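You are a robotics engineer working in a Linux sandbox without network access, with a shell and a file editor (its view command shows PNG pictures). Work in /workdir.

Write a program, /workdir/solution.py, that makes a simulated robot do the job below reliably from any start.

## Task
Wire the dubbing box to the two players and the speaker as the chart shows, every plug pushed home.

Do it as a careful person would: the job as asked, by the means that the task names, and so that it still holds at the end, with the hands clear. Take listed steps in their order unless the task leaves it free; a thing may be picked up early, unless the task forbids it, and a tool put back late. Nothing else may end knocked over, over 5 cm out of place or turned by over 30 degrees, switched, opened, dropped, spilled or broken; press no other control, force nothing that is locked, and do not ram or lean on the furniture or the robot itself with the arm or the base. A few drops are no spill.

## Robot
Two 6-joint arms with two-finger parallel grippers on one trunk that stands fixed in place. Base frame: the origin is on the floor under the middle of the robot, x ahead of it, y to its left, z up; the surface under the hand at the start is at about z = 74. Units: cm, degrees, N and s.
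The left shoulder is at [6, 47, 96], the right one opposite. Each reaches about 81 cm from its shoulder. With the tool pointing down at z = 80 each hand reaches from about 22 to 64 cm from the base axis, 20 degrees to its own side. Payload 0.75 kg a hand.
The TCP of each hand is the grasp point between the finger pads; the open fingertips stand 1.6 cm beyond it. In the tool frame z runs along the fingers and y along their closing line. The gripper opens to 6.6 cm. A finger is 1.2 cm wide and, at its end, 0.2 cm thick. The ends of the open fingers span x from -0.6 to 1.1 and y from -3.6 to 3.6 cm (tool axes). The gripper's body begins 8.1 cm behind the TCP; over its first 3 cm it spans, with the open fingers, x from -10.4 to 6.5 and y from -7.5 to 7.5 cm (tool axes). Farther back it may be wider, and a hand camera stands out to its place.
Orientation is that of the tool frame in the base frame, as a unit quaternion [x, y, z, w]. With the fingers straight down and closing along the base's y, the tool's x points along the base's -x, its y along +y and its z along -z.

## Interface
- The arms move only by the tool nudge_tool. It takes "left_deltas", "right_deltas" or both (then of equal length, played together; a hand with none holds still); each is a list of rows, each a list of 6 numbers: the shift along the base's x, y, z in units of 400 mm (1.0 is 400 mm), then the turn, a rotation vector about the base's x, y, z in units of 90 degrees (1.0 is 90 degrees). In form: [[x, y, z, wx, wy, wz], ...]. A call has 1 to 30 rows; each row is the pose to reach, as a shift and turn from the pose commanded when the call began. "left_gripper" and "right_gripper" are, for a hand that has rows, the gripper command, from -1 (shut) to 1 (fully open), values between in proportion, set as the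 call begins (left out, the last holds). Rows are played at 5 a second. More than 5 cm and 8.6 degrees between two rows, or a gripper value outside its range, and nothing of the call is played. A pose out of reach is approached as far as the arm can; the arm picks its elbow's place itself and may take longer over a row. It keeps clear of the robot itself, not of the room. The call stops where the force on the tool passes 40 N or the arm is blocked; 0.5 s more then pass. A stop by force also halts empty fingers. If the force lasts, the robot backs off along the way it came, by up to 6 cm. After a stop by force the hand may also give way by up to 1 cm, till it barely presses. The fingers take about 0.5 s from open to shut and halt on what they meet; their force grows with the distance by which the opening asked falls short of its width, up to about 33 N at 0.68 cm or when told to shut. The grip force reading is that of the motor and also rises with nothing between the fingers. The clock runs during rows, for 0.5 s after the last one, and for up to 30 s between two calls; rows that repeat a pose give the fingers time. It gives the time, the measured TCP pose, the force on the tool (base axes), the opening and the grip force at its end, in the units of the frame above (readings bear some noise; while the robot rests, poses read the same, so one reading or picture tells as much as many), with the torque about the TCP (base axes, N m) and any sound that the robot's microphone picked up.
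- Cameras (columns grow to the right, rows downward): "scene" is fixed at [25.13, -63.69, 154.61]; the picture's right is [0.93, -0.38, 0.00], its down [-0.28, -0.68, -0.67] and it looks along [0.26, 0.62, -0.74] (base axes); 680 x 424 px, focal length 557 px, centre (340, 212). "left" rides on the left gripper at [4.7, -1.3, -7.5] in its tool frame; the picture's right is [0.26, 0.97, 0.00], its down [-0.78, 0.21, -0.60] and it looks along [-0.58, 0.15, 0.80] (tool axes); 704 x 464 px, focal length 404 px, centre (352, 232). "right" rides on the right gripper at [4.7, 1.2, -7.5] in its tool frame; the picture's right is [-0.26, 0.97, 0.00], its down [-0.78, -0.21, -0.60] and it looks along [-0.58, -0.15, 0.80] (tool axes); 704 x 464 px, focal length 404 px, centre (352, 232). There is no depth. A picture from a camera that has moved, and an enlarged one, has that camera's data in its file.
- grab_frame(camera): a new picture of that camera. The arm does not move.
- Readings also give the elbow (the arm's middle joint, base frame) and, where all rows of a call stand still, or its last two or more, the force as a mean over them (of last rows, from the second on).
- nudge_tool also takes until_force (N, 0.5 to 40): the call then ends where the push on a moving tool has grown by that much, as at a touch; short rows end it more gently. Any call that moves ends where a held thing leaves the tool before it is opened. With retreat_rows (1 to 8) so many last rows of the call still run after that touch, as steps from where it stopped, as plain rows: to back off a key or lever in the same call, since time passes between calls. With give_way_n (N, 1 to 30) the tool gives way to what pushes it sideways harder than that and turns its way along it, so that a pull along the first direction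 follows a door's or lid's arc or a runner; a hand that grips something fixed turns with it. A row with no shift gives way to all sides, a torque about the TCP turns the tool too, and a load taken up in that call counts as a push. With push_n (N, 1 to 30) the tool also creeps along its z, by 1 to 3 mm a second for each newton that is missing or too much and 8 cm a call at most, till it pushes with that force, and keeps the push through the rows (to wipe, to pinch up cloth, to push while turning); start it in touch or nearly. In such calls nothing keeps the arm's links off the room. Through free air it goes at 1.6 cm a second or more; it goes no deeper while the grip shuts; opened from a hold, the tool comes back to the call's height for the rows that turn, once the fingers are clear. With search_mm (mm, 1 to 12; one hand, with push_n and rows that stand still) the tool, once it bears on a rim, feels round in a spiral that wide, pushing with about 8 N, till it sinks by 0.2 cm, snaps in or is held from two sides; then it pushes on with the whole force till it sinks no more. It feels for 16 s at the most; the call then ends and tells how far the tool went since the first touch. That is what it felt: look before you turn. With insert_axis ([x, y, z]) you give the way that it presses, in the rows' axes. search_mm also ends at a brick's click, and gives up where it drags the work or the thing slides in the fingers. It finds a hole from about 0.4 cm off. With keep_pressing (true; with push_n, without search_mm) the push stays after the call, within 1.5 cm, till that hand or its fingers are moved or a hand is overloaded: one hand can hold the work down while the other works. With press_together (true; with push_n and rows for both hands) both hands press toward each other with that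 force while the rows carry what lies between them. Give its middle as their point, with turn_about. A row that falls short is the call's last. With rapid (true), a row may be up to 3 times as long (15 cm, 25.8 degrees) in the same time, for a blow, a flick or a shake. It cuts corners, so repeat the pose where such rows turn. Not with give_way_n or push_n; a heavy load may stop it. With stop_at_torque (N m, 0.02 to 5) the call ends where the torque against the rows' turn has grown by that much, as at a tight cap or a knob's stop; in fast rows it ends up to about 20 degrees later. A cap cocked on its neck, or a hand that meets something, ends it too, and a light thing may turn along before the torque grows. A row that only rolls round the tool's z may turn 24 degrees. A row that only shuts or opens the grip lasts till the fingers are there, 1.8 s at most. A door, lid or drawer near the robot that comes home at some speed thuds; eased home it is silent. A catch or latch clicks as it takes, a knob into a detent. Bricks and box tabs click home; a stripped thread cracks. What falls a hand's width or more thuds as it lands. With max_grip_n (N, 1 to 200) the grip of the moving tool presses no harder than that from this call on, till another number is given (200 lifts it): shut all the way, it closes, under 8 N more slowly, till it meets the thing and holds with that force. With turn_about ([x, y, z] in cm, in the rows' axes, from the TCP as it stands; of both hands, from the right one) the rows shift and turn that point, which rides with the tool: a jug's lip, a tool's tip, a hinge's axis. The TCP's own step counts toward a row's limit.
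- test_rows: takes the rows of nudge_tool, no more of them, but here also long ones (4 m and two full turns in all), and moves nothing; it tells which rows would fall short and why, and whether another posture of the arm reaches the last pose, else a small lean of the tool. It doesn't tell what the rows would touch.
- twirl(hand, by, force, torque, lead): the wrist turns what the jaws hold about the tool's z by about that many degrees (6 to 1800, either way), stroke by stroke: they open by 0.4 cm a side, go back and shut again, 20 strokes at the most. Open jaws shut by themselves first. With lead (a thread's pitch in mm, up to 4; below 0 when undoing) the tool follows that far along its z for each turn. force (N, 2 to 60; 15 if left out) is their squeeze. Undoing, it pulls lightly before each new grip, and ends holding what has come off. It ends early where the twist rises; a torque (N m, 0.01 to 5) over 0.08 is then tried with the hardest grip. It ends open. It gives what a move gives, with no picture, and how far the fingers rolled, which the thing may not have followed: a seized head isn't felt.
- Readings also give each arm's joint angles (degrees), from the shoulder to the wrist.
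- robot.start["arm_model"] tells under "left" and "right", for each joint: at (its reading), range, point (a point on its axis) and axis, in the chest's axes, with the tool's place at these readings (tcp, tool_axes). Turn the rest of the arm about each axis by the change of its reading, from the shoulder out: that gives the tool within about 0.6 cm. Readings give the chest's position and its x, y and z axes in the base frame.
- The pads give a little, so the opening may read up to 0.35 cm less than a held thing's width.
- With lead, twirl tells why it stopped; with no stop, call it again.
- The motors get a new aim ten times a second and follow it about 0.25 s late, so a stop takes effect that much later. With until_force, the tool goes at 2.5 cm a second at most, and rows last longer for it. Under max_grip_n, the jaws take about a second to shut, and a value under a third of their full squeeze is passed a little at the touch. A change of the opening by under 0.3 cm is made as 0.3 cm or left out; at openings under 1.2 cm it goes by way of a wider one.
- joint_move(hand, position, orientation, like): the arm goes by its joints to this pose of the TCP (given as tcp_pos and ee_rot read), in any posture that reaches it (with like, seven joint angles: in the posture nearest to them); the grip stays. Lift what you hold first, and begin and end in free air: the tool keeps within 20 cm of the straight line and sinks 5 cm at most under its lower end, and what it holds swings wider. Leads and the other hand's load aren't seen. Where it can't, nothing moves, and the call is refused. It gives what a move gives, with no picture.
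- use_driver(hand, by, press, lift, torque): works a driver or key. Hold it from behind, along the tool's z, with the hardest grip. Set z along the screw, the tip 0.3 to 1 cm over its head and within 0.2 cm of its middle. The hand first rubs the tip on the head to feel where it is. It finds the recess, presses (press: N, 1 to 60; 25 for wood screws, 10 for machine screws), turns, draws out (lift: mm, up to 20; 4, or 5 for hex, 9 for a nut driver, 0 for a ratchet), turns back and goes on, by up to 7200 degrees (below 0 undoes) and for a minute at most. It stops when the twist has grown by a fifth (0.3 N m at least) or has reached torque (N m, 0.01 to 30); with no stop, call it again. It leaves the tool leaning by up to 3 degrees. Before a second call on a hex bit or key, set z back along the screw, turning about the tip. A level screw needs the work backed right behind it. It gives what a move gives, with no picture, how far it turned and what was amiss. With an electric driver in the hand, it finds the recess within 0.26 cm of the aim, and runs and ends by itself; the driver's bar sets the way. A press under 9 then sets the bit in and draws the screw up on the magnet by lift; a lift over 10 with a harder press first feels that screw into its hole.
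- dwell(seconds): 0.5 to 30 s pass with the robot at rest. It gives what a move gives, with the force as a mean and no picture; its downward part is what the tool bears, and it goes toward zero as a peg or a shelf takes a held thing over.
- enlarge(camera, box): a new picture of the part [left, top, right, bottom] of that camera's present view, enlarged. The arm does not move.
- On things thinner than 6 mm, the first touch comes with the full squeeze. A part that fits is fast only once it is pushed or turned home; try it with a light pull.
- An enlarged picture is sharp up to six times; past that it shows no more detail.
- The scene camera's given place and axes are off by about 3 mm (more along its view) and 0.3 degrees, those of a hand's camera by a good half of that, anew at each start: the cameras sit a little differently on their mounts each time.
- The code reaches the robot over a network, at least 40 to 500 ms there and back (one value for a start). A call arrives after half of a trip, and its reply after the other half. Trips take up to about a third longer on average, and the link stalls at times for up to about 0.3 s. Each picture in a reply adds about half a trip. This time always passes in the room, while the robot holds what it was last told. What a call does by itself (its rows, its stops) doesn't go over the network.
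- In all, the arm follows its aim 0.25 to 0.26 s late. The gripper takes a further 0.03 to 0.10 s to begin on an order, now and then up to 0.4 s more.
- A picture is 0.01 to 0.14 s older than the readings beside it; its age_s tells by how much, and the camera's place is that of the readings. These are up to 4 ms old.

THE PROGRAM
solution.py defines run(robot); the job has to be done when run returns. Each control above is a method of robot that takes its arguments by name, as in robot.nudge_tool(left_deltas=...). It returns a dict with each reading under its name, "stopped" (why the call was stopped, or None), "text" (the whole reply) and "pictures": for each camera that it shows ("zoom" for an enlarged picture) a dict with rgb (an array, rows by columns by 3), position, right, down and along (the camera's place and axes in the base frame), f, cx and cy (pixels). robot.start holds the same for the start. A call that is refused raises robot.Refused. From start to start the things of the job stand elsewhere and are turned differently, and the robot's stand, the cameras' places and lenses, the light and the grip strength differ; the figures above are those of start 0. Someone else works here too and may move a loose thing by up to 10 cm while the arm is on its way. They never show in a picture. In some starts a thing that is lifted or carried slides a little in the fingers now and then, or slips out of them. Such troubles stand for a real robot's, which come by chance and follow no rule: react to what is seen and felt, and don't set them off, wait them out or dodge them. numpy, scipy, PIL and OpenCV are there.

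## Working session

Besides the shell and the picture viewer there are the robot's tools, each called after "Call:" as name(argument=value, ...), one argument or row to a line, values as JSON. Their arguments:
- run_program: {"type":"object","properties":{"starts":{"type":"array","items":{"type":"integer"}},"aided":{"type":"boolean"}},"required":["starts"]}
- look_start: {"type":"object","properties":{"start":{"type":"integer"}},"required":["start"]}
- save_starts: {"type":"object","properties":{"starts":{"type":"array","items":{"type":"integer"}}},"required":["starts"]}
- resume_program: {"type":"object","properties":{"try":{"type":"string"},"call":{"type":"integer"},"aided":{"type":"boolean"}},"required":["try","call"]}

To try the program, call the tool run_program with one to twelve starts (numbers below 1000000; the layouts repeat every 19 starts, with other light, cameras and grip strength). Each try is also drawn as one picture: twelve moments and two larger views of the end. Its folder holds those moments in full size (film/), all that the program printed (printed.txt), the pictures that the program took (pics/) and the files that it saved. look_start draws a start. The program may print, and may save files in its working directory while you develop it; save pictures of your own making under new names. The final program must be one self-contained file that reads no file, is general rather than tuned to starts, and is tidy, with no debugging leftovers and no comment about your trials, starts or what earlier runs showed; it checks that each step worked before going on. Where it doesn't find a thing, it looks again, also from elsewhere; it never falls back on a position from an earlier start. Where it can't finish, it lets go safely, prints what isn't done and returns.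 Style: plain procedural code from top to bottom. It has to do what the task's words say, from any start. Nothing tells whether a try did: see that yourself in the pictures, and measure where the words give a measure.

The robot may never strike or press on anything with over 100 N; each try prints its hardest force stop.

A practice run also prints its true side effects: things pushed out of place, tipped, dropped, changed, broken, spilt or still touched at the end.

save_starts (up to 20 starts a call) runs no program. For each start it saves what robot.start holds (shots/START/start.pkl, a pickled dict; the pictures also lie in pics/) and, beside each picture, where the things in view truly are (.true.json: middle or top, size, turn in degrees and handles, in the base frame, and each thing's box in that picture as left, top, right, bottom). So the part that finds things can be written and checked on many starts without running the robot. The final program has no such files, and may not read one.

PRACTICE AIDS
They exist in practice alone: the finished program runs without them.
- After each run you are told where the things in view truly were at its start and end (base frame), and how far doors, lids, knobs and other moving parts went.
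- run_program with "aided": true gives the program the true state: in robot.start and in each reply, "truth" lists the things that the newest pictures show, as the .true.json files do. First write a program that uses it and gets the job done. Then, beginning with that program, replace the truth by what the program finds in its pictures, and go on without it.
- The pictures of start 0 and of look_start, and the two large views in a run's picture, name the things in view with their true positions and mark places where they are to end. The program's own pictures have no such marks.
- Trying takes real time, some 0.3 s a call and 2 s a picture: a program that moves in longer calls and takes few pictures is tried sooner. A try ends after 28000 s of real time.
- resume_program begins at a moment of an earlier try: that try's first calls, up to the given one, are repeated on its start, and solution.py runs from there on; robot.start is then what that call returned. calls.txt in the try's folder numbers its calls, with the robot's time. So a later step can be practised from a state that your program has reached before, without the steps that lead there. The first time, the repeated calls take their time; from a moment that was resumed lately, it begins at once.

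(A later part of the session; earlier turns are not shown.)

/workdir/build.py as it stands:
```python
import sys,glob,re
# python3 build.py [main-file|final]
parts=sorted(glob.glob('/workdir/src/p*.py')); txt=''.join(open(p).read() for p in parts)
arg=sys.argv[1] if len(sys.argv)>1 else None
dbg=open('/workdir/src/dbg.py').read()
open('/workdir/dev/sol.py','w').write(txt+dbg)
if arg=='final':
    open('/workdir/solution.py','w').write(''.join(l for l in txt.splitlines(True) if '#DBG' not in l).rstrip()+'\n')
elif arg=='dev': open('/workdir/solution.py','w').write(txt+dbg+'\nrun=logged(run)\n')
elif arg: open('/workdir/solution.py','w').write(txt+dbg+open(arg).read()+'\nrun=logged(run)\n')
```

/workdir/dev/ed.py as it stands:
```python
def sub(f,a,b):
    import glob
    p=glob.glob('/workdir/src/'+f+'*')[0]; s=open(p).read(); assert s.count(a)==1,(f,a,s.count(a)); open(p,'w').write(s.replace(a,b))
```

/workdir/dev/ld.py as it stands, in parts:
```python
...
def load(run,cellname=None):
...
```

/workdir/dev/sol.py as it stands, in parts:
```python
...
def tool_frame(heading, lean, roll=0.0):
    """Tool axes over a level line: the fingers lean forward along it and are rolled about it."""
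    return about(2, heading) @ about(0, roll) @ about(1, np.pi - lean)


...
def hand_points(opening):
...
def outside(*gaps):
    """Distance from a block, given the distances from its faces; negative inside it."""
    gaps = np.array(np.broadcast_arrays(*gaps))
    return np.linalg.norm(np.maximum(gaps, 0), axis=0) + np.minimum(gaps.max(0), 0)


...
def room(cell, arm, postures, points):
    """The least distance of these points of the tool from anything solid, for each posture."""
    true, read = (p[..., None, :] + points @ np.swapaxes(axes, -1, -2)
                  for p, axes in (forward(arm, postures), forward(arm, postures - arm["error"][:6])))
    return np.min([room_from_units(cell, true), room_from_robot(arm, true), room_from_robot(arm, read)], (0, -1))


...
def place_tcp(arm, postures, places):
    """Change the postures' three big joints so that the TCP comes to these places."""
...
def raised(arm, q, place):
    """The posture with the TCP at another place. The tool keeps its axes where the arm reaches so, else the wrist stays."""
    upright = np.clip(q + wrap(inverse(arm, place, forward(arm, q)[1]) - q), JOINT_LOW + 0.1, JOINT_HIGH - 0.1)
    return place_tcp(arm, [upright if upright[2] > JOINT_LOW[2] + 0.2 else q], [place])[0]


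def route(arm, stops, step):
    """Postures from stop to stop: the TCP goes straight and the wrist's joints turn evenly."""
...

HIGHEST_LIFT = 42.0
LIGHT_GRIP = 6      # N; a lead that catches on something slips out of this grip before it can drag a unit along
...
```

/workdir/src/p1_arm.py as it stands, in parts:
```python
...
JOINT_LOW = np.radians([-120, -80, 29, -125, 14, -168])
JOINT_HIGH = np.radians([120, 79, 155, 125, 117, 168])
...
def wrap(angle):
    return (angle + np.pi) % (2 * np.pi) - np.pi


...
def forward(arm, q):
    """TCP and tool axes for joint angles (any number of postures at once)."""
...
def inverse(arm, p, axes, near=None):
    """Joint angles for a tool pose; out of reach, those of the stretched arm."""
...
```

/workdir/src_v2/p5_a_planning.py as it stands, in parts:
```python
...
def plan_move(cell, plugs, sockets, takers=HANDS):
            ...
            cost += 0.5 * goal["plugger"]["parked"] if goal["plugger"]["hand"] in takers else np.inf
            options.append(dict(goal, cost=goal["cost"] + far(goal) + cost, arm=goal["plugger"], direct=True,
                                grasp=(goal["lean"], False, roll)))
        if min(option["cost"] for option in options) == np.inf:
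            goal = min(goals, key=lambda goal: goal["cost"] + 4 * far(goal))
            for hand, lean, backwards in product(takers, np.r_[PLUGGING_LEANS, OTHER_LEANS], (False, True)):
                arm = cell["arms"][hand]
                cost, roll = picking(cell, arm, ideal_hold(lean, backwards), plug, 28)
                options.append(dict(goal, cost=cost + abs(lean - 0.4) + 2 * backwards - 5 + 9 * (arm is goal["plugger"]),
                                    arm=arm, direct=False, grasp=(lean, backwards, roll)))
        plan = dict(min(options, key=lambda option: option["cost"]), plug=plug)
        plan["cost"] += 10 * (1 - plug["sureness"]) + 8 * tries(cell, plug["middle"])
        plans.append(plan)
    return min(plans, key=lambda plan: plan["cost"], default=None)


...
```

```bash
cd /workdir && cat src/p3_room.py src/p6_plugging.py src/p7_job.py
```

```text
# ---------------------------------------------------------------- finding room to move

# The hand's outline: parts made of rectangular sections (z, least x, most x, half width) in the tool frame.
FINGERS = np.array([[1.6, -0.3, 0.8, 0.25], [0, -0.9, 1.4, 1.1], [-3, -2.1, 2.5, 2.4], [-5.3, -2.8, 3.1, 2.9]])
HAND_PARTS = [[[-7.3, -2.5, 3.2, 7.6], [-9.8, -2.5, 3.2, 7.6]],
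              [[-6.6, 4.0, 5.6, 2.6], [-9.0, 4.0, 6.5, 2.6]],
              [[-9.2, -10.4, -10.0, 2.3], [-10.7, -11.1, -6.4, 2.3], [-11.6, -11.5, 2.5, 2.5], [-13.4, -8.0, 3.0, 3.0]],
              [[-15.0, -3.8, 3.8, 3.8], [-23.0, -3.8, 3.8, 3.8]]]
PLATFORM_FRONT, PLATFORM_TOP = 17.3, 83.6           # the slab on which the arms stand
GRIP_POINT = np.array([0.25, 0.0, 1.1])             # where a plug's axis passes between the fingertips
CRUISE_HEIGHT = 8.0


def hand_points(opening):
    points = []
    for part in [FINGERS + [0, 0, 0, opening / 2]] + HAND_PARTS:
        for first, last in zip(part, part[1:]):
            for z, low, high, half in np.linspace(first, last, 4):
                for y in np.linspace(-half, half, int(half) + 2):
                    points += [(low, y, z), (high, y, z)]
                points += [((low + high) / 2, half, z), ((low + high) / 2, -half, z)]
    return np.array(points)


def outside(*gaps):
    """Distance from a block, given the distances from its faces; negative inside it."""
    gaps = np.array(np.broadcast_arrays(*gaps))
    return np.linalg.norm(np.maximum(gaps, 0), axis=0) + np.minimum(gaps.max(0), 0)


def room_from_robot(arm, points):
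    out = np.linalg.norm(points[..., :2] - arm["shoulder"][:2], axis=-1)
    above = points[..., 2] - PLATFORM_TOP
    return np.min([outside(points[..., 0] - PLATFORM_FRONT, above), outside(out - 11, above - 4), out - 8.5], 0)


def room_from_units(cell, points):
    """Distance of points from the units and from the plugs that sit in them."""
    gaps = []
    for owner, (x, y, heading) in enumerate(cell["units"]):
        into, along, up = np.moveaxis((points - [x, y, cell["table"]]) @ about(2, heading), -1, 0)
        beside = np.maximum(along - UNIT_LEFT[owner], UNIT_RIGHT[owner] - along)
        gaps.append(outside(-into, beside, up - UNIT_HEIGHT[owner]))
        for k in cell["plugged"]:
            if SOCKET_UNIT[k] == owner:
                gaps.append(outside(-into - 3.5, np.hypot(along - SOCKET_PLACE[k], up - SOCKET_HEIGHT) - 0.55))
    return np.min(gaps, 0)


def room(cell, arm, postures, points):
    """The least distance of these points of the tool from anything solid, for each posture."""
    true, read = (p[..., None, :] + points @ np.swapaxes(axes, -1, -2)
                  for p, axes in (forward(arm, postures), forward(arm, postures - arm["error"][:6])))
    return np.min([room_from_units(cell, true), room_from_robot(arm, true), room_from_robot(arm, read)], (0, -1))


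def awkwardness(cell, arm, p, axes, points=None, margin=0.4):
    """What speaks against a tool pose: a stretched arm, a straight wrist, little room. Infinite if it can't be had."""
    q = inverse(arm, p, axes)
    if np.any(q < JOINT_LOW) or np.any(q > JOINT_HIGH):
        return np.inf
    cost = np.sum(np.maximum(1 - np.minimum(q - JOINT_LOW, JOINT_HIGH - q) / np.radians([15, 5, 18, 15, 16, 15]), 0) ** 2)
    if points is None:
        return 2 * cost
    spare = room(cell, arm, q, points) - margin
    return 2 * cost + 2 * max(1 - spare / 0.8, 0) ** 2 if spare > 0 else np.inf


def place_tcp(arm, postures, places):
    """Change the postures' three big joints so that the TCP comes to these places."""
    q = np.array(postures, float)
    for _ in range(8):
        p = forward(arm, q[:, None] + 1e-4 * np.eye(4, 6, -1))[0]
        slopes = (p[:, 1:] - p[:, :1]) / 1e-4
        step = np.linalg.solve(slopes @ slopes.transpose(0, 2, 1) + 4 * np.eye(3), slopes @ (places - p[:, 0])[..., None])
        q[:, :3] += np.clip(step[..., 0], -0.3, 0.3)
        q[:, 2] = np.maximum(q[:, 2], JOINT_LOW[2] - 0.1)
    return q


def raised(arm, q, place):
    """The posture with the TCP at another place. The tool keeps its axes where the arm reaches so, else the wrist stays."""
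    upright = np.clip(q + wrap(inverse(arm, place, forward(arm, q)[1]) - q), JOINT_LOW + 0.1, JOINT_HIGH - 0.1)
    return place_tcp(arm, [upright if upright[2] > JOINT_LOW[2] + 0.2 else q], [place])[0]


def route(arm, stops, step):
    """Postures from stop to stop: the TCP goes straight and the wrist's joints turn evenly."""
    path = [stops[0]]
    for first, last in zip(stops, stops[1:]):
        ends = forward(arm, np.array([first, last]))[0]
        count = int(np.ceil(max(np.linalg.norm(ends[1] - ends[0]) / step, np.abs(last - first).max() / 0.125) - 0.02))
        if count:
            path += list(place_tcp(arm, np.linspace(first, last, count + 1), np.linspace(*ends, count + 1))[1:])
    return np.array(path + [stops[-1]] * (len(path) == 1))


def travel(cell, arm, p, axes, opening):
    """Bring the tool to a pose by a way that keeps clear of everything, with the other arm out of the way."""
    for other in cell["arms"].values():
        if other is not arm and not other["parked"] and not park(cell, other):
            return False
    arm["parked"] = False
    return go_round(cell, arm, p, axes, opening)


def go_round(cell, arm, p, axes, opening, tops=None, **options):
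    """Go up, across and down to a pose; tops are the least high places at which the way across begins and ends."""
    ends = np.array([joints(arm), inverse(arm, p, axes)])
    places = forward(arm, ends)[0]
    points = hand_points(max(arm["opening"], opening or 0))
    if arm["held"]:
        points = np.vstack([points, arm["held"]["middle"] + PIN_TIP * arm["held"]["axis"]])
    at_ends = np.minimum(room(cell, arm, ends, points), 2.0) - 0.2
    cruise = cell["table"] + CRUISE_HEIGHT * (np.linalg.norm((places[1] - places[0])[:2]) > 7)
    ways = []
    for lift, back in sorted(product((0, 4, 8, 13, 20), (0, 3, 7, 12)), key=lambda way: 1.3 * way[0] + way[1]):
        via = np.array(places if tops is None else tops)
        via[:, 2] = np.maximum(via[:, 2], cruise + lift)
        via[:, 0] += np.clip(middle_line(cell) - via[:, 0], -back, back)
        stops = [ends[0], raised(arm, ends[0], via[0]), raised(arm, ends[1], via[1]), ends[1]]
        path = route(arm, stops, 2.5 if arm["held"] else 3.8)
        gone = np.linalg.norm(forward(arm, path)[0][:, None] - places, axis=-1)
        wanted = np.minimum((at_ends + 0.15 * gone).min(1), 2.0)
        ways.append((np.min(room(cell, arm, path, points) - wanted), path))
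        if ways[-1][0] > 0:
            break
    spare, path = max(ways, key=lambda way: way[0])
    if len(ways) > 1: D("   way", len(ways), lift, back, spare)  #DBG
    return spare > -1.5 and follow(arm, path, opening=opening, **options) and np.linalg.norm(tool_pose(arm)[0] - p) < 2.5


def park(cell, arm):
    arm["parked"] = go_round(cell, arm, *parking_pose(arm), None)
    return arm["parked"]


def parking_pose(arm):
    return arm["shoulder"] + [22, -7 * arm["side"], 6], tool_frame(0, 0)


def middle_line(cell):
    """The x half way between the robot's platform and the units."""
    return (PLATFORM_FRONT + cell["units"][2, 0]) / 2


def vantage(cell, arm, spot, distance, heading, lean, opening):
    """The tool pose, as near as may be to the one described, from which the spot shows between the fingers."""
    points, sight = hand_points(opening), unit([0.6, 0, 2.0] - arm["eye"])
    changes = np.array(list(product((0, 25, -25, 50, -50, 90, -90, 135, -135, 180), (0, 12, -12, 24, -24, 36, 48),
                                    (0, 15, -15, 30, -30), (0, 3, 7))))
    costs = np.abs(changes) @ [1 / 40, 1 / 20, 1 / 15, 1 / 5]
    for k in np.argsort(costs, kind="stable"):
        axes = tool_frame(*np.radians(changes[k, :3]) + [heading, lean, 0])
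        eye = spot - (distance + changes[k, 3]) * axes @ sight
        p = eye - axes @ arm["eye"]
        if (axes @ sight)[2] < -0.6 and awkwardness(cell, arm, p, axes, points, 1.0) < 3:
            line = np.linspace(spot, eye, 12)[2:]
            if min(room_from_robot(arm, line).min(), room_from_units(cell, line).min()) > 0.3:
                return costs[k], p, axes
    return np.inf, None, None


# ---------------------------------------------------------------- plugging in

PIN_LENGTH = PIN_TIP - BODY_FRONT
BODY_PUSH, SLEEVE_PUSH = 20.0, 36.0     # the hardest push (N) with the fingers on a plug's body, and behind it


def sits_well(held):
    """Whether a plug sits deep enough in the fingers, and stands out of them far enough, to be pushed in."""
    offset = GRIP_POINT - held["middle"]
    along = offset @ held["axis"]
    return -1.6 < along < 0.45 and (offset - along * held["axis"])[2] > -0.6 and 0.15 < lean_of(held) < 0.85


def pin_offset(arm, socket):
    """Where the held plug's tip is from the socket's mouth: into the panel, to the left, up."""
    p, axes = tool_pose(arm)
    return (p + axes @ (arm["held"]["middle"] + PIN_TIP * arm["held"]["axis"]) - socket["place"]) @ socket["axes"]


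def pin_pose(arm, socket, offset):
    into = socket["axes"][:, 0]
    return holding_pose(arm["held"], socket["place"] + socket["axes"] @ offset - PIN_TIP * into, into, socket["roll"])


def ease_off(arm):
    press(arm, np.zeros(6))


def line_up(arm, socket):
    """Bring the pin before the hole in short steps, all one way, so that no joint has to turn back at the end."""
    for _ in range(4):
        for depth in (-1.2, -0.95, -0.7, -0.48, -0.28):
            if not move(arm, pin_pose(arm, socket, [depth, 0, 0])):
                return False
            D("    hover", pin_offset(arm, socket))  #DBG
        if np.linalg.norm(pin_offset(arm, socket)[1:]) < 0.15:
            break
    return True


def enter(arm, socket):
    """Start the pin into its hole with a light push. False if it bears on the panel."""
    for depth, force in ((0.15, 0), (0.45, 1), (0.65, 3), (0.7, 6)):
        load = lead_for(arm, GRIP_POINT, force * socket["axes"][:, 0])
        going = move(arm, pin_pose(arm, socket, [min(depth, pin_offset(arm, socket)[0] + 0.45), 0, 0]), step=0.25, load=load)
        reached, *aside = pin_offset(arm, socket)
        D("    enter", force, pin_offset(arm, socket), arm["force"] @ socket["axes"])  #DBG
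        if not going or reached > 0.55 or (force and np.linalg.norm(aside) > 0.3):
            break
    return reached > 0.38


def push(arm, into, force, hardest, farthest):
    """Push the plug in the fingers harder step by step. True when it is heard to snap home."""
    start, snapped = tool_pose(arm)[0], False
    for _ in range(24):
        before, load = tool_pose(arm)[0], lead_for(arm, GRIP_POINT, force * into)
        going = shift_tool(arm, 0.15 * into, load=load) if force < 10 else press(arm, load)
        D("    push", force, (tool_pose(arm)[0] - start) @ about(2, bearing(into)), arm["force"] @ about(2, bearing(into)), arm["opening"])  #DBG
        if snapped:
            break
        snapped = "snap" in arm["told"]
        force += 3 * (not snapped and (tool_pose(arm)[0] - before) @ into < 0.22)
        if not going or force > hardest or (tool_pose(arm)[0] - start) @ into > farthest or arm["opening"] < 0.3:
            break
    ease_off(arm)
    return snapped or "snap" in arm["told"]


def plug_in(cell, arm, k):
    """Carry the held plug to a socket, push it in and let go of it. False if it is still in the fingers, or lost."""
    lost_sight, panel = False, None
    for attempt in range(7):
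        cost, roll = plugging(cell, arm, arm["held"], k)
        if cost == np.inf or not sits_well(arm["held"]):
            D("  can't plug", cost, sits_well(arm["held"]))  #DBG
            return False
        socket = {"place": cell["sockets"][k], "axes": socket_axes(cell, k), "roll": roll}
        into = socket["axes"][:, 0]
        p, axes = pin_pose(arm, socket, about(0, roll) @ [-1.5 - 0.8 * lost_sight, 0.55 * arm["side"] * (-1) ** (attempt // 2 + 1), -0.6])
        if attempt == 0 and not carry(cell, arm, p - 2 * into + 2 * UP, axes):
            return False
        if not (arm["opening"] > 0.9 and move(arm, (p, axes)) and measure_held(arm) and sits_well(arm["held"])):
            return False
        view = look_enlarged(arm, socket["place"], 3.0)
        place, seen = measure_collar(view, socket["place"], bearing(into), SOCKET_SHADE[k], 0.8 + 0.8 * lost_sight)
        D("  collar", SOCKET_NAME[k], (place - cell["sockets"][k]) @ socket["axes"], seen, "roll", np.degrees(roll), "cost", cost, np.degrees(joints(arm)).round())  #DBG
        lost_sight = seen < 0.33
        if lost_sight:
            if shift_tool(arm, 2.5 * UP - 3 * into):
                locate_unit(cell, look(arm), SOCKET_UNIT[k])
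            continue
        if np.linalg.norm((place - socket["place"])[:2]) > 0.9 and attempt < 4:
            shift_unit(cell, SOCKET_UNIT[k], place - socket["place"])
            continue
        ray = unit(place - view["at"])
        socket["place"] = place + ray * (0.15 if panel is None else (panel - place @ into) / (ray @ into))
        if not line_up(arm, socket):
            continue
        if enter(arm, socket):
            cell["plugged"][k] = push(arm, into, 5.0, BODY_PUSH, PIN_LENGTH + 0.6 - pin_offset(arm, socket)[0])
            shift_unit(cell, SOCKET_UNIT[k], max(pin_offset(arm, socket)[0] - PIN_LENGTH - 0.3, 0) * into)
            D("  HOME", arm["hand"], arm["held"]["colour"], k, attempt, cell["plugged"][k], pin_offset(arm, socket))  #DBG
            let_go(arm)
            return True
        ease_off(arm)
        offset = pin_offset(arm, socket)
        panel = socket["place"] @ into + np.clip(offset[0] - 0.03, -0.2, 0.2)
        move(arm, pin_pose(arm, socket, offset * [0, 1, 1] - [1, 0, 0]), step=0.5)
    return False


def look_at_socket(cell, k):
    """A picture of a socket from above, by the arm that has the better view of it."""
    heading = cell["units"][SOCKET_UNIT[k], 2]
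    options = [(vantage(cell, arm, seated_middle(cell, k), 16, heading, np.radians(15), 5.5), arm)
               for arm in cell["arms"].values()]
    (cost, p, axes), arm = min(options, key=lambda option: option[0][0] + 1.5 * option[1]["parked"])
    return look(arm) if cost < np.inf and travel(cell, arm, p, axes, 5.5) else None


def inspect(cell, k, colour):
    """Look at a socket and note if it is empty, or if its plug is plainly not home. Returns the plug, if it shows."""
    view = look_at_socket(cell, k)
    if view is None:
        return None
    empty = locate_unit(cell, view, SOCKET_UNIT[k])
    plug = find_standing(cell, view, k, colour)
    D("  inspect", SOCKET_NAME[k], cell["plugged"][k], "empty", np.array(empty), "gap", plug["gap"], "match", plug["match"], "rim", plug["rim"], (plug["middle"] - seated_middle(cell, k)) @ socket_axes(cell, k), plug["axis"] @ socket_axes(cell, k))  #DBG
    if plug["match"] > 0.6:
        if plug["rim"] > 0.5 and plug["gap"] > 0.25:
            cell["plugged"][k] = False
        moved = plug["middle"] + (BODY_FRONT + plug["gap"]) * plug["axis"] - cell["sockets"][k]
        if min(plug["match"], plug["rim"]) > 0.8 and np.linalg.norm(moved[:2]) > 0.7:
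            shift_unit(cell, SOCKET_UNIT[k], moved)
        return plug
    if k in empty:
        del cell["plugged"][k]
    return None


def push_by_sleeve(cell, k, plug):
    """Push a standing plug in, with the fingers round its sleeve and against its body. True if they got to push."""
    around = dict(cell, plugged=[other for other in cell["plugged"] if other != k])
    options = []
    for arm, lean in product(cell["arms"].values(), PLUGGING_LEANS):
        held = ideal_hold(lean, False, -2.6)
        held["middle"] -= [0, 0, 0.45]
        cost, roll = plugging(around, arm, held, k)
        options.append((cost + 3 * abs(lean - PLUGGING_LEANS[0]) + arm["parked"], arm, held, roll))
    cost, arm, held, roll = min(options, key=lambda option: option[0])
    p, axes = holding_pose(held, plug["middle"], unit(plug["axis"] * [1, 1, 0]), roll)
    if cost == np.inf or not travel(around, arm, p - 2.8 * axes[:, 2], axes, 3.0):
        return False
    plug = find_standing(cell, look(arm), k, plug["colour"])
    D("  above", plug["gap"], plug["match"], plug["rim"], np.degrees(roll), cost)  #DBG
    if plug["match"] < 0.5:
        return False
    into = unit(plug["axis"] * [1, 1, 0])
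    p, axes = holding_pose(held, plug["middle"], plug["axis"], roll)
    taken = close_on(arm, p, axes) and 0.3 < arm["opening"] < 1.0
    D("  sleeve", arm["hand"][0], (tool_pose(arm)[0] - p) @ axes, arm["opening"], plug["gap"])  #DBG
    if taken:
        look_enlarged(arm, plug["middle"], 1.7)  #DBG
        before = tool_pose(arm)[0]
        cell["plugged"][k] = push(arm, into, 9.0, SLEEVE_PUSH, plug["gap"] + 2.0)
        shift_unit(cell, SOCKET_UNIT[k], max((tool_pose(arm)[0] - before) @ into - plug["gap"] - 0.7, 0) * into)
        look_enlarged(arm, plug["middle"], 1.7)  #DBG
    D("  pressed", cell["plugged"][k], arm["opening"])  #DBG
    let_go(arm)
    return taken


def press_home(cell, k, colour):
    """See to it that the plug in a socket is home: heard to snap, or pushed hard and seen to lie against its collar."""
    pushed = False
    for _ in range(4):
        plug = inspect(cell, k, colour)
        if plug and pushed and abs(plug["gap"]) < 0.07 and min(plug["match"], plug["rim"]) > 0.8:
            cell["plugged"][k] = True
        if plug is None or cell["plugged"][k]:
            return
        pushed = push_by_sleeve(cell, k, plug)
        if cell["plugged"][k]:
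            return


# ---------------------------------------------------------------- the job

# The wiring chart: each lead's two sockets. The leads are listed in the order in which they are laid.
CHART = {"red": ("tape RIGHT", "port 1"), "yellow": ("video VIDEO", "port 6"), "white": ("tape LEFT", "port 2"),
         "blue": ("video LEFT", "port 5"), "orange": ("video RIGHT", "port 4"), "green": ("speaker INPUT", "port 3")}

# Poses of the left hand from which it surveys the units (x, y, z, heading, lean, roll); the right hand's are mirrored.
SURVEY = [(28, 38, 97, 0, 10, 0), (28, 25, 100, -40, 0, 0), (30, 20, 92, -45, 25, 0),
          (31, 2, 92, -15, 20, -30), (30, 10, 95, 35, 10, 0), (30, 22, 90, 0, 25, 15)]


def survey(cell):
    """Look at the units from several sides with both hands; find the sockets and the arms' errors."""
    arms = cell["arms"].values()
    for arm in arms:
        arm["parked"] = move(arm, parking_pose(arm), step=3.5, opening=FULL_OPENING)
    for change in ((0, 0, 0, 0, 0, 0), (3, 5, 1, 8, 4, 0), (-2, -4, 3, -5, -6, 0)):
        for arm in arms:
            for pose in np.add(SURVEY, change) * [1, arm["side"], 1, arm["side"], 1, arm["side"]]:
                move(arm, (pose[:3], tool_frame(*np.radians(pose[3:]))), step=3.5)
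                view = look(arm)
                cell["views"].append(dict(view, collars=find_collars(view)))
            arm["parked"] = move(arm, parking_pose(arm), step=3.5)
            arm["cast"] = white_balance(cell["views"][-len(SURVEY):])
        found = calibrate(cell) and np.bincount(SOCKET_UNIT, cell["sightings"]).min() >= 2
        if "fit" in cell: D("survey", found, "table", cell["table"], cell["sightings"], (cell["units"] * [1, 1, 57.3]).ravel(), cell["fit"][1].mean())  #DBG
        if found:
            return True
    return False


def look_over_table(cell):
    """Note where the plugs of all leads lie."""
    for view in sweep(cell, [np.array([middle_line(cell), y, cell["table"]]) for y in (26, -26)]):
        for colour, spots in cell["last seen"].items():
            for plug in find_lying(cell, view, colour):
                if plug["sureness"] > 0.82 and all(np.linalg.norm((plug["middle"] - spot)[:2]) > 1.6 for spot in spots):
                    spots.append(plug["middle"])
        if all(len(spots) >= 2 for spots in cell["last seen"].values()):
            break
    D("overview", {colour: len(spots) for colour, spots in cell["last seen"].items()})  #DBG


def confirm(cell, plan, sockets):
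    """Look closely at the chosen plug with the hand that is to take it, and plan anew. None if it is not there."""
    for only in (False, True):
        if plan["cost"] == np.inf:
            break
        arm = plan["arm"]
        plug = look_closely(cell, arm, plan["plug"], plan["grasp"][1])
        plan = plug and plan_move(cell, [plug], sockets, [arm["hand"]] if only else HANDS)
        if plan is None or plan["arm"] is arm:
            break
    return plan


def carry_out(cell, plan):
    """Take a plug and plug it in, or lay it down where it can be taken better."""
    arm, plug, k = plan["arm"], plan["plug"], plan["socket"]
    if pick_up(cell, arm, plug, *plan["grasp"]) and plan["direct"] and plug_in(cell, arm, k):
        if not cell["plugged"][k]:
            press_home(cell, k, plug["colour"])
    elif not arm["held"]:
        cell["tried"].append(plug["middle"])
    else:
        if not lay_down(cell, arm, plan):
            D(" LOST")  #DBG
            cell["slips"] += 1
        cell["last seen"][plug["colour"]].append(tool_pose(arm)[0])
        let_go(arm)


def wire_lead(cell, colour, heading):
    """Plug in the ends of one lead that are still loose; heading is the side from which they are looked for."""
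    mirages, cell["tried"], cell["slips"], hauls = [], [], 0, 0
    for _ in range(14):
        SAVE(cell)  #DBG
        sockets = [k for k in cell["wiring"][colour] if k not in cell["plugged"]]
        if not sockets:
            return
        plugs = find_plugs(cell, colour, len(sockets), mirages, heading)
        if not plugs:
            hauls += 1
            seated = [k for k in cell["wiring"][colour] if k in cell["plugged"]]
            if hauls > 2 or not seated or not tow(cell, follow_cord(cell, colour, seated[0])):
                return
            continue
        first = plan_move(cell, plugs, sockets)
        if first is None:
            return
        cell["last seen"][colour] = [plug["middle"] for plug in sorted(plugs, key=lambda plug: plug is first["plug"])]
        plan = confirm(cell, first, sockets)
        if plan: D(" PLAN", colour, plan["arm"]["hand"], "direct" if plan["direct"] else "for " + plan["plugger"]["hand"], SOCKET_NAME[plan["socket"]], np.degrees(plan["grasp"]), plan["cost"])  #DBG
        if plan is None:
            mirages.append(first["plug"]["middle"])
        elif plan["cost"] == np.inf or tries(cell, plan["plug"]["middle"]) % 3 == 2:
            cell["tried"].append(plan["plug"]["middle"])
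            tow(cell, plan["plug"])
        else:
            carry_out(cell, plan)


def left_to_do(cell):
    return ["%s lead in %s" % (colour, SOCKET_NAME[k]) for colour, sockets in cell["wiring"].items() for k in sockets
            if not cell["plugged"].get(k)]


def run(robot):
    # "plugged" tells, for each socket that holds a plug, whether the plug is home.
    cell = {"arms": {hand: new_arm(robot, hand) for hand in HANDS}, "table": 74.0, "views": [], "plugged": {},
            "wiring": {colour: [SOCKET_NAME.index(name) for name in names] for colour, names in CHART.items()},
            "last seen": {colour: [] for colour in CHART}}
    if not survey(cell):
        print("Not done: the sockets were not found, so nothing is wired.")
        return
    look_over_table(cell)
    colour_of = {k: colour for colour, sockets in cell["wiring"].items() for k in sockets}
    for heading in np.radians([0, 45, -45, 0]):
        for colour in CHART:
            wire_lead(cell, colour, heading)
        D("ROUND", left_to_do(cell))  #DBG
        for k in sorted(cell["plugged"]):
            press_home(cell, k, colour_of[k])
        if not left_to_do(cell):
            break
    for arm in cell["arms"].values():
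        if not arm["parked"] and not park(cell, arm):
            shift_tool(arm, 12 * UP)
    D("END", left_to_do(cell), "cpu", time.process_time())  #DBG
    print("Not done: " + ", ".join(left_to_do(cell)) if left_to_do(cell) else "All twelve plugs are home.")
```

```bash
cd /workdir && cat src/p5_b_searching.py; cat dev/t18.py
```

```text
# ---------------------------------------------------------------- searching the table

def look_down(cell, spot, heading=0.0):
    """A picture of the table round a spot, by whichever arm has the better view of it."""
    spot = np.array([max(spot[0] - 2, PLATFORM_FRONT + 1.5), spot[1], cell["table"]])
    spot[0] -= np.clip(3 - clearance(cell, spot), 0, 10)
    lean = np.radians(np.interp(spot[0] - PLATFORM_FRONT, [2, 12], [-36, -12]))
    options = [(vantage(cell, arm, spot, 28, heading, lean, FULL_OPENING), arm) for arm in cell["arms"].values()
               if arm["side"] * spot[1] > -16]
    (cost, p, axes), arm = min(options, key=lambda option: option[0][0] + 1.5 * option[1]["parked"])
    return look(arm) if cost < np.inf and travel(cell, arm, p, axes, FULL_OPENING) else None


def sweep(cell, hints, heading=0.0):
    """Pictures that together show the whole table in front of the units, beginning with the hinted spots."""
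    grid = np.array([(x, y, cell["table"]) for x in np.arange(PLATFORM_FRONT + 2, 64, 3) for y in range(-62, 51, 4)])
    hints = np.array([np.r_[hint[:2], cell["table"]] for hint in hints])
    unseen = np.vstack([hints, grid[np.abs(clearance(cell, grid) - 20.5) < 17.5]])
    margin = np.array([[1.5, 2.5, 0], [1.5, -2.5, 0], [-1.5, 2.5, 0], [-1.5, -2.5, 0], [0, 0, 0]])
    while len(unseen):
        far = np.linalg.norm(unseen[:, None] - hints, axis=2).min(1)
        spot = unseen[far.argmin()]
        if far.min() > 0:
            spot = unseen[np.linalg.norm(unseen - spot, axis=1) < 14].mean(0)
        view = look_down(cell, spot, heading)
        apart = np.linalg.norm(unseen - spot, axis=1)
        seen = apart < apart.min() + 4
        if view:
            seen |= in_sight(cell, view, unseen[:, None] + margin).all(1) & (unit(unseen - view["at"])[:, 2] < -0.65)
            yield view
        unseen = unseen[~seen]


def loose_plugs(cell, view, colour):
    """The plugs of a colour in a picture, without those that stand in sockets."""
    seated = np.array([seated_middle(cell, k) - view["at"] for k in cell["wiring"][colour] if k in cell["plugged"]])
    return [plug for plug in find_lying(cell, view, colour)
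            if all(np.linalg.norm(np.cross(ray, unit(plug["middle"] - view["at"]))) > 1.6 for ray in seated)]


def find_plugs(cell, colour, count, mirages, heading=0.0):
    """Look for a lead's loose plugs: where they were last seen and, if none is there, all over the table."""
    hints = cell["last seen"][colour][::-1] or [np.array([middle_line(cell), 0, cell["table"]])]
    plugs = []
    for number, view in enumerate(sweep(cell, hints, heading), 1):
        for plug in loose_plugs(cell, view, colour):
            if sum(np.linalg.norm(plug["middle"] - other) < 2 for other in mirages) < 1 + (plug["sureness"] > 0.9):
                same = [other for other in plugs if np.linalg.norm((plug["middle"] - other["middle"])[:2]) < 1.2]
                if not same:
                    plugs.append(plug)
                elif plug["sureness"] > same[0]["sureness"]:
                    same[0].update(plug)
        sure = sum(plug["sureness"] > 0.8 for plug in plugs)
        if sure >= count or (sure and number >= len(hints)) or (plugs and colour != "white" and number > len(hints)):
            break
    plugs = sorted(plugs, key=lambda plug: -plug["sureness"])
    D(" found", colour, number, [(f["middle"].round(1), int(np.degrees(bearing(f["axis"]))), round(float(f["sureness"]), 2)) for f in plugs[:3]], TRUE(colour))  #DBG
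    return plugs[:count]


def look_closely(cell, arm, plug, backwards):
    """The plug as seen from just above it, or None if it is not there."""
    heading = bearing(plug["axis"]) + np.pi * backwards
    cost, p, axes = vantage(cell, arm, plug["middle"], 15, heading, 0, 5.0)
    if cost == np.inf or not travel(cell, arm, p, axes, 5.0):
        return None
    found = loose_plugs(cell, look(arm), plug["colour"])
    D("  close", cost, [(f["middle"], int(np.degrees(bearing(f["axis"]))), round(float(f["sureness"]), 2)) for f in found[:3]], TRUE(plug["colour"]))  #DBG
    found = [(np.linalg.norm(other["middle"] - plug["middle"]), other) for other in found
             if other["sureness"] > (0.7 if plug["colour"] == "white" else 0.6)]
    gap, nearest = min(found, key=lambda pair: pair[0] - 10 * pair[1]["sureness"], default=(np.inf, None))
    return nearest if gap < 5 else None


def follow_cord(cell, colour, k):
    """Follow a cord by eye from its socket; the pose that a plug would have where it is last seen."""
    into = socket_axes(cell, k)[:, 0]
    cord = [seated_middle(cell, k) + (SLEEVE_END + s) * into for s in (1, 0)]
    for _ in range(6):
        heading = bearing(cord[-1] - cord[-2])
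        view = look_down(cell, cord[-1] + 7 * level(heading))
        more = trace_cord(cell, view, colour, cord[-1], heading) if view else []
        if len(more) < 4 or len(cord) > CORD_LENGTH[colour]:
            break
        cord = (cord[:-1] + list(more))[:CORD_LENGTH[colour] + 1]
    axis = unit(cord[-1] - cord[-2])
    D("  followed", len(cord), cord[-1], axis)  #DBG
    return {"colour": colour, "middle": cord[-1] - SLEEVE_END * axis, "axis": axis}
import sys,pickle; sys.path.insert(0,'/workdir/dev')
from sol import *
import sol
sol.D=lambda *a:None
paths=[]
def drive(arm,aims,opening=None,touching=False,**o):
    arm['read']=arm['aim']=aims[-1]; arm['told']=''; paths.extend(aims); return True
sol.drive=drive
rng=np.random.default_rng(0); bad=0;n=0
for run in ('016_start0/cell_56.pkl','016_start13/cell_221.pkl','016_start8/cell_677.pkl'):
  cell=pickle.load(open('/workdir/runs/'+run,'rb')); cell.update(plugged={},tried=[],slips=0)
  for i in range(25):
    c=rng.choice(list(CHART)); m=np.array([rng.uniform(22,cell['units'][2,0]-6),rng.uniform(-45,40),cell['table']+.65])
    plug={'colour':c,'middle':m,'axis':level(rng.uniform(-3.14,3.14)),'sureness':1}; cell['last seen'][c]=[m]
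    plan=plan_move(cell,[plug],cell['wiring'][c])
    if plan['cost']==np.inf: print('nopick',m.round()); continue
    arm=plan['arm']; arm['held']=dict(ideal_hold(*plan['grasp'][:2]),colour=c); arm['opening']=1.2
    p,axes=holding_pose(arm['held'],m,plug['axis'],plan['grasp'][2]); arm['read']=arm['aim']=inverse(arm,p+2*(UP-axes[:,2]),axes)-arm['error'][:6]
    paths.clear()
    if plan['direct']:
        k=plan['socket']; s={"place": cell["sockets"][k], "axes": socket_axes(cell, k), "roll": plugging(cell,arm,arm['held'],k)[1]}
        p,axes=pin_pose(arm,s,[-3.5,0,1.4]); ok=carry(cell,arm,p,axes)
    else: ok=lay_down(cell,arm,plan)
    Q=np.array(paths); n+=1; lim=np.degrees(np.minimum(Q-JOINT_LOW,JOINT_HIGH-Q).min(0))
    if not ok or lim.min()<-2: print(run[:12],c,m.round(),arm['hand'],plan['direct'],plan['socket'],ok,len(Q),lim.round())
    arm['held']=None
print(n,len(Q))
```

```bash
cd /workdir && cat dev/ed.py && PYTHONPATH=dev python3 - <<'E'
from ed import *
sub('p5_a','2 * backwards - 5 + 9','2 * backwards + 3 + 9')
E
grep -n "backwards + 3" src/p5_a_planning.py
```

```text
def sub(f,a,b):
    import glob
    p=glob.glob('/workdir/src/'+f+'*')[0]; s=open(p).read(); assert s.count(a)==1,(f,a,s.count(a)); open(p,'w').write(s.replace(a,b))
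86:                options.append(dict(goal, cost=cost + abs(lean - 0.4) + 2 * backwards + 3 + 9 * (arm is goal["plugger"]),
```

```bash
cd /workdir && PYTHONPATH=dev python3 - <<'E'
from ed import *
sub('p3_','''    """The posture with the TCP at another place. The tool keeps its axes where the arm reaches so, else the wrist stays."""
    upright = np.clip(q + wrap(inverse(arm, place, forward(arm, q)[1]) - q), JOINT_LOW + 0.1, JOINT_HIGH - 0.1)
    return place_tcp(arm, [upright if upright[2] > JOINT_LOW[2] + 0.2 else q], [place])[0]
''','''    """The posture with the TCP at another place. The tool keeps its axes if the arm reaches so, else the wrist yields."""
    upright = np.clip(q + wrap(inverse(arm, place, forward(arm, q)[1]) - q), JOINT_LOW + 0.1, JOINT_HIGH - 0.1)
    if upright[2] > JOINT_LOW[2] + 0.2:
        return place_tcp(arm, [upright], place)[0]
    postures = place_tcp(arm, [np.r_[q[:4], min(q[4], bend), q[5]] for bend in np.radians([117, 70, 50, 28])], place)
    return next((posture for posture in postures if posture[2] > JOINT_LOW[2]), postures[-1])
''')
sub('p5_c','HIGHEST_LIFT = 42.0','HIGHEST_LIFT = 56.0')
E
python3 build.py dev && time python3 dev/t18.py 2>&1 | tail -40
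```

```text
016_start0/c green [ 30. -42.  75.] right True 5 False 2 [ 99.  45.  45. 114.  49.   8.]
016_start0/c orange [22. 28. 75.] left False 6 False 4 [ 86.  51.  36. 105.  40.  17.]
016_start0/c orange [27. 28. 75.] left False 6 False 4 [ 78.  58.  31. 123.  22. 112.]
016_start0/c blue [48. -8. 75.] left False 7 True 74 [63. 12. -4. 59. 15. 62.]
016_start13/ orange [22. 28. 75.] left False 6 False 4 [ 79.  56.  32. 114.  32.  19.]
016_start13/ green [40. 34. 75.] left True 0 False 2 [118.  46.  42.  73.  28.  48.]
016_start13/ orange [ 43. -39.  75.] right False 11 False 4 [ 93.  45.  47.  86.  27. 101.]
016_start13/ blue [36. 37. 75.] left False 7 False 4 [102.  53.  40. 124.  26. 143.]
016_start13/ blue [31. 32. 75.] left False 7 False 4 [100.  46.  47. 110.  44.  18.]
016_start13/ blue [32. 26. 75.] left False 7 False 4 [ 89.  41.  57. 111.  48.  19.]
016_start13/ blue [38. 35. 75.] left False 7 False 4 [114.  40.  56. 102.  48.  29.]
016_start13/ white [33. 38. 75.] left True 1 False 2 [ 88.  46.  44. 104.  44.  17.]
016_start13/ white [ 29. -22.  75.] right True 4 False 2 [89. 47. 44. 91. 32. 41.]
016_start13/ green [ 29. -29.  75.] right True 5 False 2 [100.  49.  39.  96.  36.  28.]
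016_start8/c orange [39. 28. 75.] left False 6 False 4 [105.  47.  45.  82.  23.  60.]
016_start8/c blue [24. 38. 75.] left False 7 False 4 [104.  63.  21. 110.  24. 136.]
016_start8/c white [40. 38. 75.] left True 1 False 2 [91. 53. 33. 76. 13. 62.]
016_start8/c white [ 25. -39.  75.] right True 4 False 2 [105.  49.  37. 119.  47.  10.]
016_start8/c white [ 35. -28.  75.] right True 4 False 2 [103.  46.  44.  92.  32.  43.]
016_start8/c blue [ 41. -13.  75.] right True 7 False 2 [65. 19. 28. 99. 40. 45.]
016_start8/c green [ 42. -38.  75.] right True 5 False 2 [120.  47.  43.  86.  24.  56.]
75 48
real	0m17.711s
user	0m16.641s
sys	0m1.195s
```

```bash
cd /workdir && PYTHONPATH=dev python3 - <<'E'
from ed import *
sub('p3_','''outside(out - 11, above - 4), out - 8.5], 0)''','''outside(out - 11, above - 4),
                   outside(out - 8.5, above - 35)], 0)''')
E
python3 build.py dev && time python3 dev/t18.py 2>&1 | tail -20
```

```text
016_start0/c orange [27. 28. 75.] left False 6 False 4 [ 78.  58.  31. 123.  22. 112.]
016_start0/c blue [48. -8. 75.] left False 7 True 74 [63. 12. -4. 59. 15. 62.]
016_start13/ orange [22. 28. 75.] left False 6 False 4 [ 79.  56.  32. 114.  32.  19.]
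016_start13/ green [40. 34. 75.] left True 0 False 2 [118.  46.  42.  73.  28.  48.]
016_start13/ orange [ 43. -39.  75.] right False 11 False 4 [ 93.  45.  47.  86.  27. 101.]
016_start13/ blue [36. 37. 75.] left False 7 False 4 [102.  53.  40. 124.  26. 143.]
016_start13/ blue [31. 32. 75.] left False 7 False 4 [100.  46.  47. 110.  44.  18.]
016_start13/ blue [32. 26. 75.] left False 7 False 4 [ 89.  41.  57. 111.  48.  19.]
016_start13/ blue [38. 35. 75.] left False 7 False 4 [114.  40.  56. 102.  48.  29.]
016_start13/ white [33. 38. 75.] left True 1 False 2 [ 88.  46.  44. 104.  44.  17.]
016_start13/ white [ 29. -22.  75.] right True 4 False 2 [89. 47. 44. 91. 32. 41.]
016_start13/ green [ 29. -29.  75.] right True 5 False 2 [100.  49.  39.  96.  36.  28.]
016_start8/c orange [39. 28. 75.] left False 6 False 4 [105.  47.  45.  82.  23.  60.]
016_start8/c blue [24. 38. 75.] left False 7 False 4 [104.  63.  21. 110.  24. 136.]
016_start8/c white [40. 38. 75.] left True 1 False 2 [91. 53. 33. 76. 13. 62.]
016_start8/c white [ 25. -39.  75.] right True 4 False 2 [105.  49.  37. 119.  47.  10.]
016_start8/c white [ 35. -28.  75.] right True 4 False 2 [103.  46.  44.  92.  32.  43.]
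016_start8/c blue [ 41. -13.  75.] right True 7 False 2 [65. 19. 28. 99. 40. 45.]
016_start8/c green [ 42. -38.  75.] right True 5 False 2 [120.  47.  43.  86.  24.  56.]
75 48
real	0m19.568s
user	0m18.540s
sys	0m1.199s
```

```bash
cd /workdir && cat > dev/t19.py <<'E'
import sys,pickle; sys.path.insert(0,'/workdir/dev')
from sol import *
import sol
np.set_printoptions(precision=0,suppress=True,linewidth=150)
cell=pickle.load(open('/workdir/runs/016_start13/cell_221.pkl','rb')); cell.update(plugged={},tried=[],slips=0)
arm=cell['arms']['left']
p=np.array([40,34,78.]); q=inverse(arm,p,tool_frame(0.5,0.4))
for z in (110,116,122,130):
    r=raised(arm,q,np.array([40,34,z])); print(z,np.degrees(r),forward(arm,r)[0],room(cell,arm,r,hand_points(1.2)))
path=route(arm,[q,r],2.5)
print(room(cell,arm,path,hand_points(1.2)))
E
python3 dev/t19.py
```

```text
110 [-32.   4.  83.  20.  82. -61.] [ 40.  34. 110.] 17.427979117516607
116 [-32.   6.  69.  20.  93. -57.] [ 40.  34. 116.] 18.146341711883025
122 [-32.  10.  51.  21. 106. -52.] [ 40.  34. 122.] 20.033611995276544
130 [ -14.  -37.  185.   47.   28. -102.] [ 9. 53. 77.] -8.821412927928321
[ 8. 10.  9.  7.  6.  4.  2.  0. -1. -2. -4. -5. -5. -8. -8. -9.]
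```

```bash
cd /workdir && PYTHONPATH=dev python3 - <<'E'
from ed import *
sub('p3_','''    postures = place_tcp(arm, [np.r_[q[:4], min(q[4], bend), q[5]] for bend in np.radians([117, 70, 50, 28])], place)
''','''    bends = np.minimum(q[4], np.radians([117, 70, 50, 28]))
    postures = place_tcp(arm, [[upright[0], 0, np.pi / 2 - bend / 3, q[3], bend, q[5]] for bend in bends], place)
''')
E
python3 build.py dev && python3 dev/t19.py
```

```text
110 [-32.   4.  83.  20.  82. -61.] [ 40.  34. 110.] 17.427979117516607
116 [-32.   6.  69.  20.  93. -57.] [ 40.  34. 116.] 18.146341711883025
122 [-32.  10.  51.  21. 106. -52.] [ 40.  34. 122.] 20.033611995276544
130 [ -32.  -23.   99.   47.   28. -102.] [ 40.  34. 130.] 9.97040400690846
[ 8.  8.  9. 10. 11. 12. 11. 10.  9.  9.  8.  7.  7.  6.  6.  6.  6.  6.  7.  8.  9. 10.]
```

```bash
cd /workdir; python3 dev/t18.py 2>&1 | tail -20
```

```text
016_start0/c blue [48. -8. 75.] left False 7 True 74 [63. 12. -4. 59. 15. 62.]
016_start8/c blue [24. 38. 75.] left False 7 False 4 [104.  63.  21. 110.  24. 136.]
75 48
```

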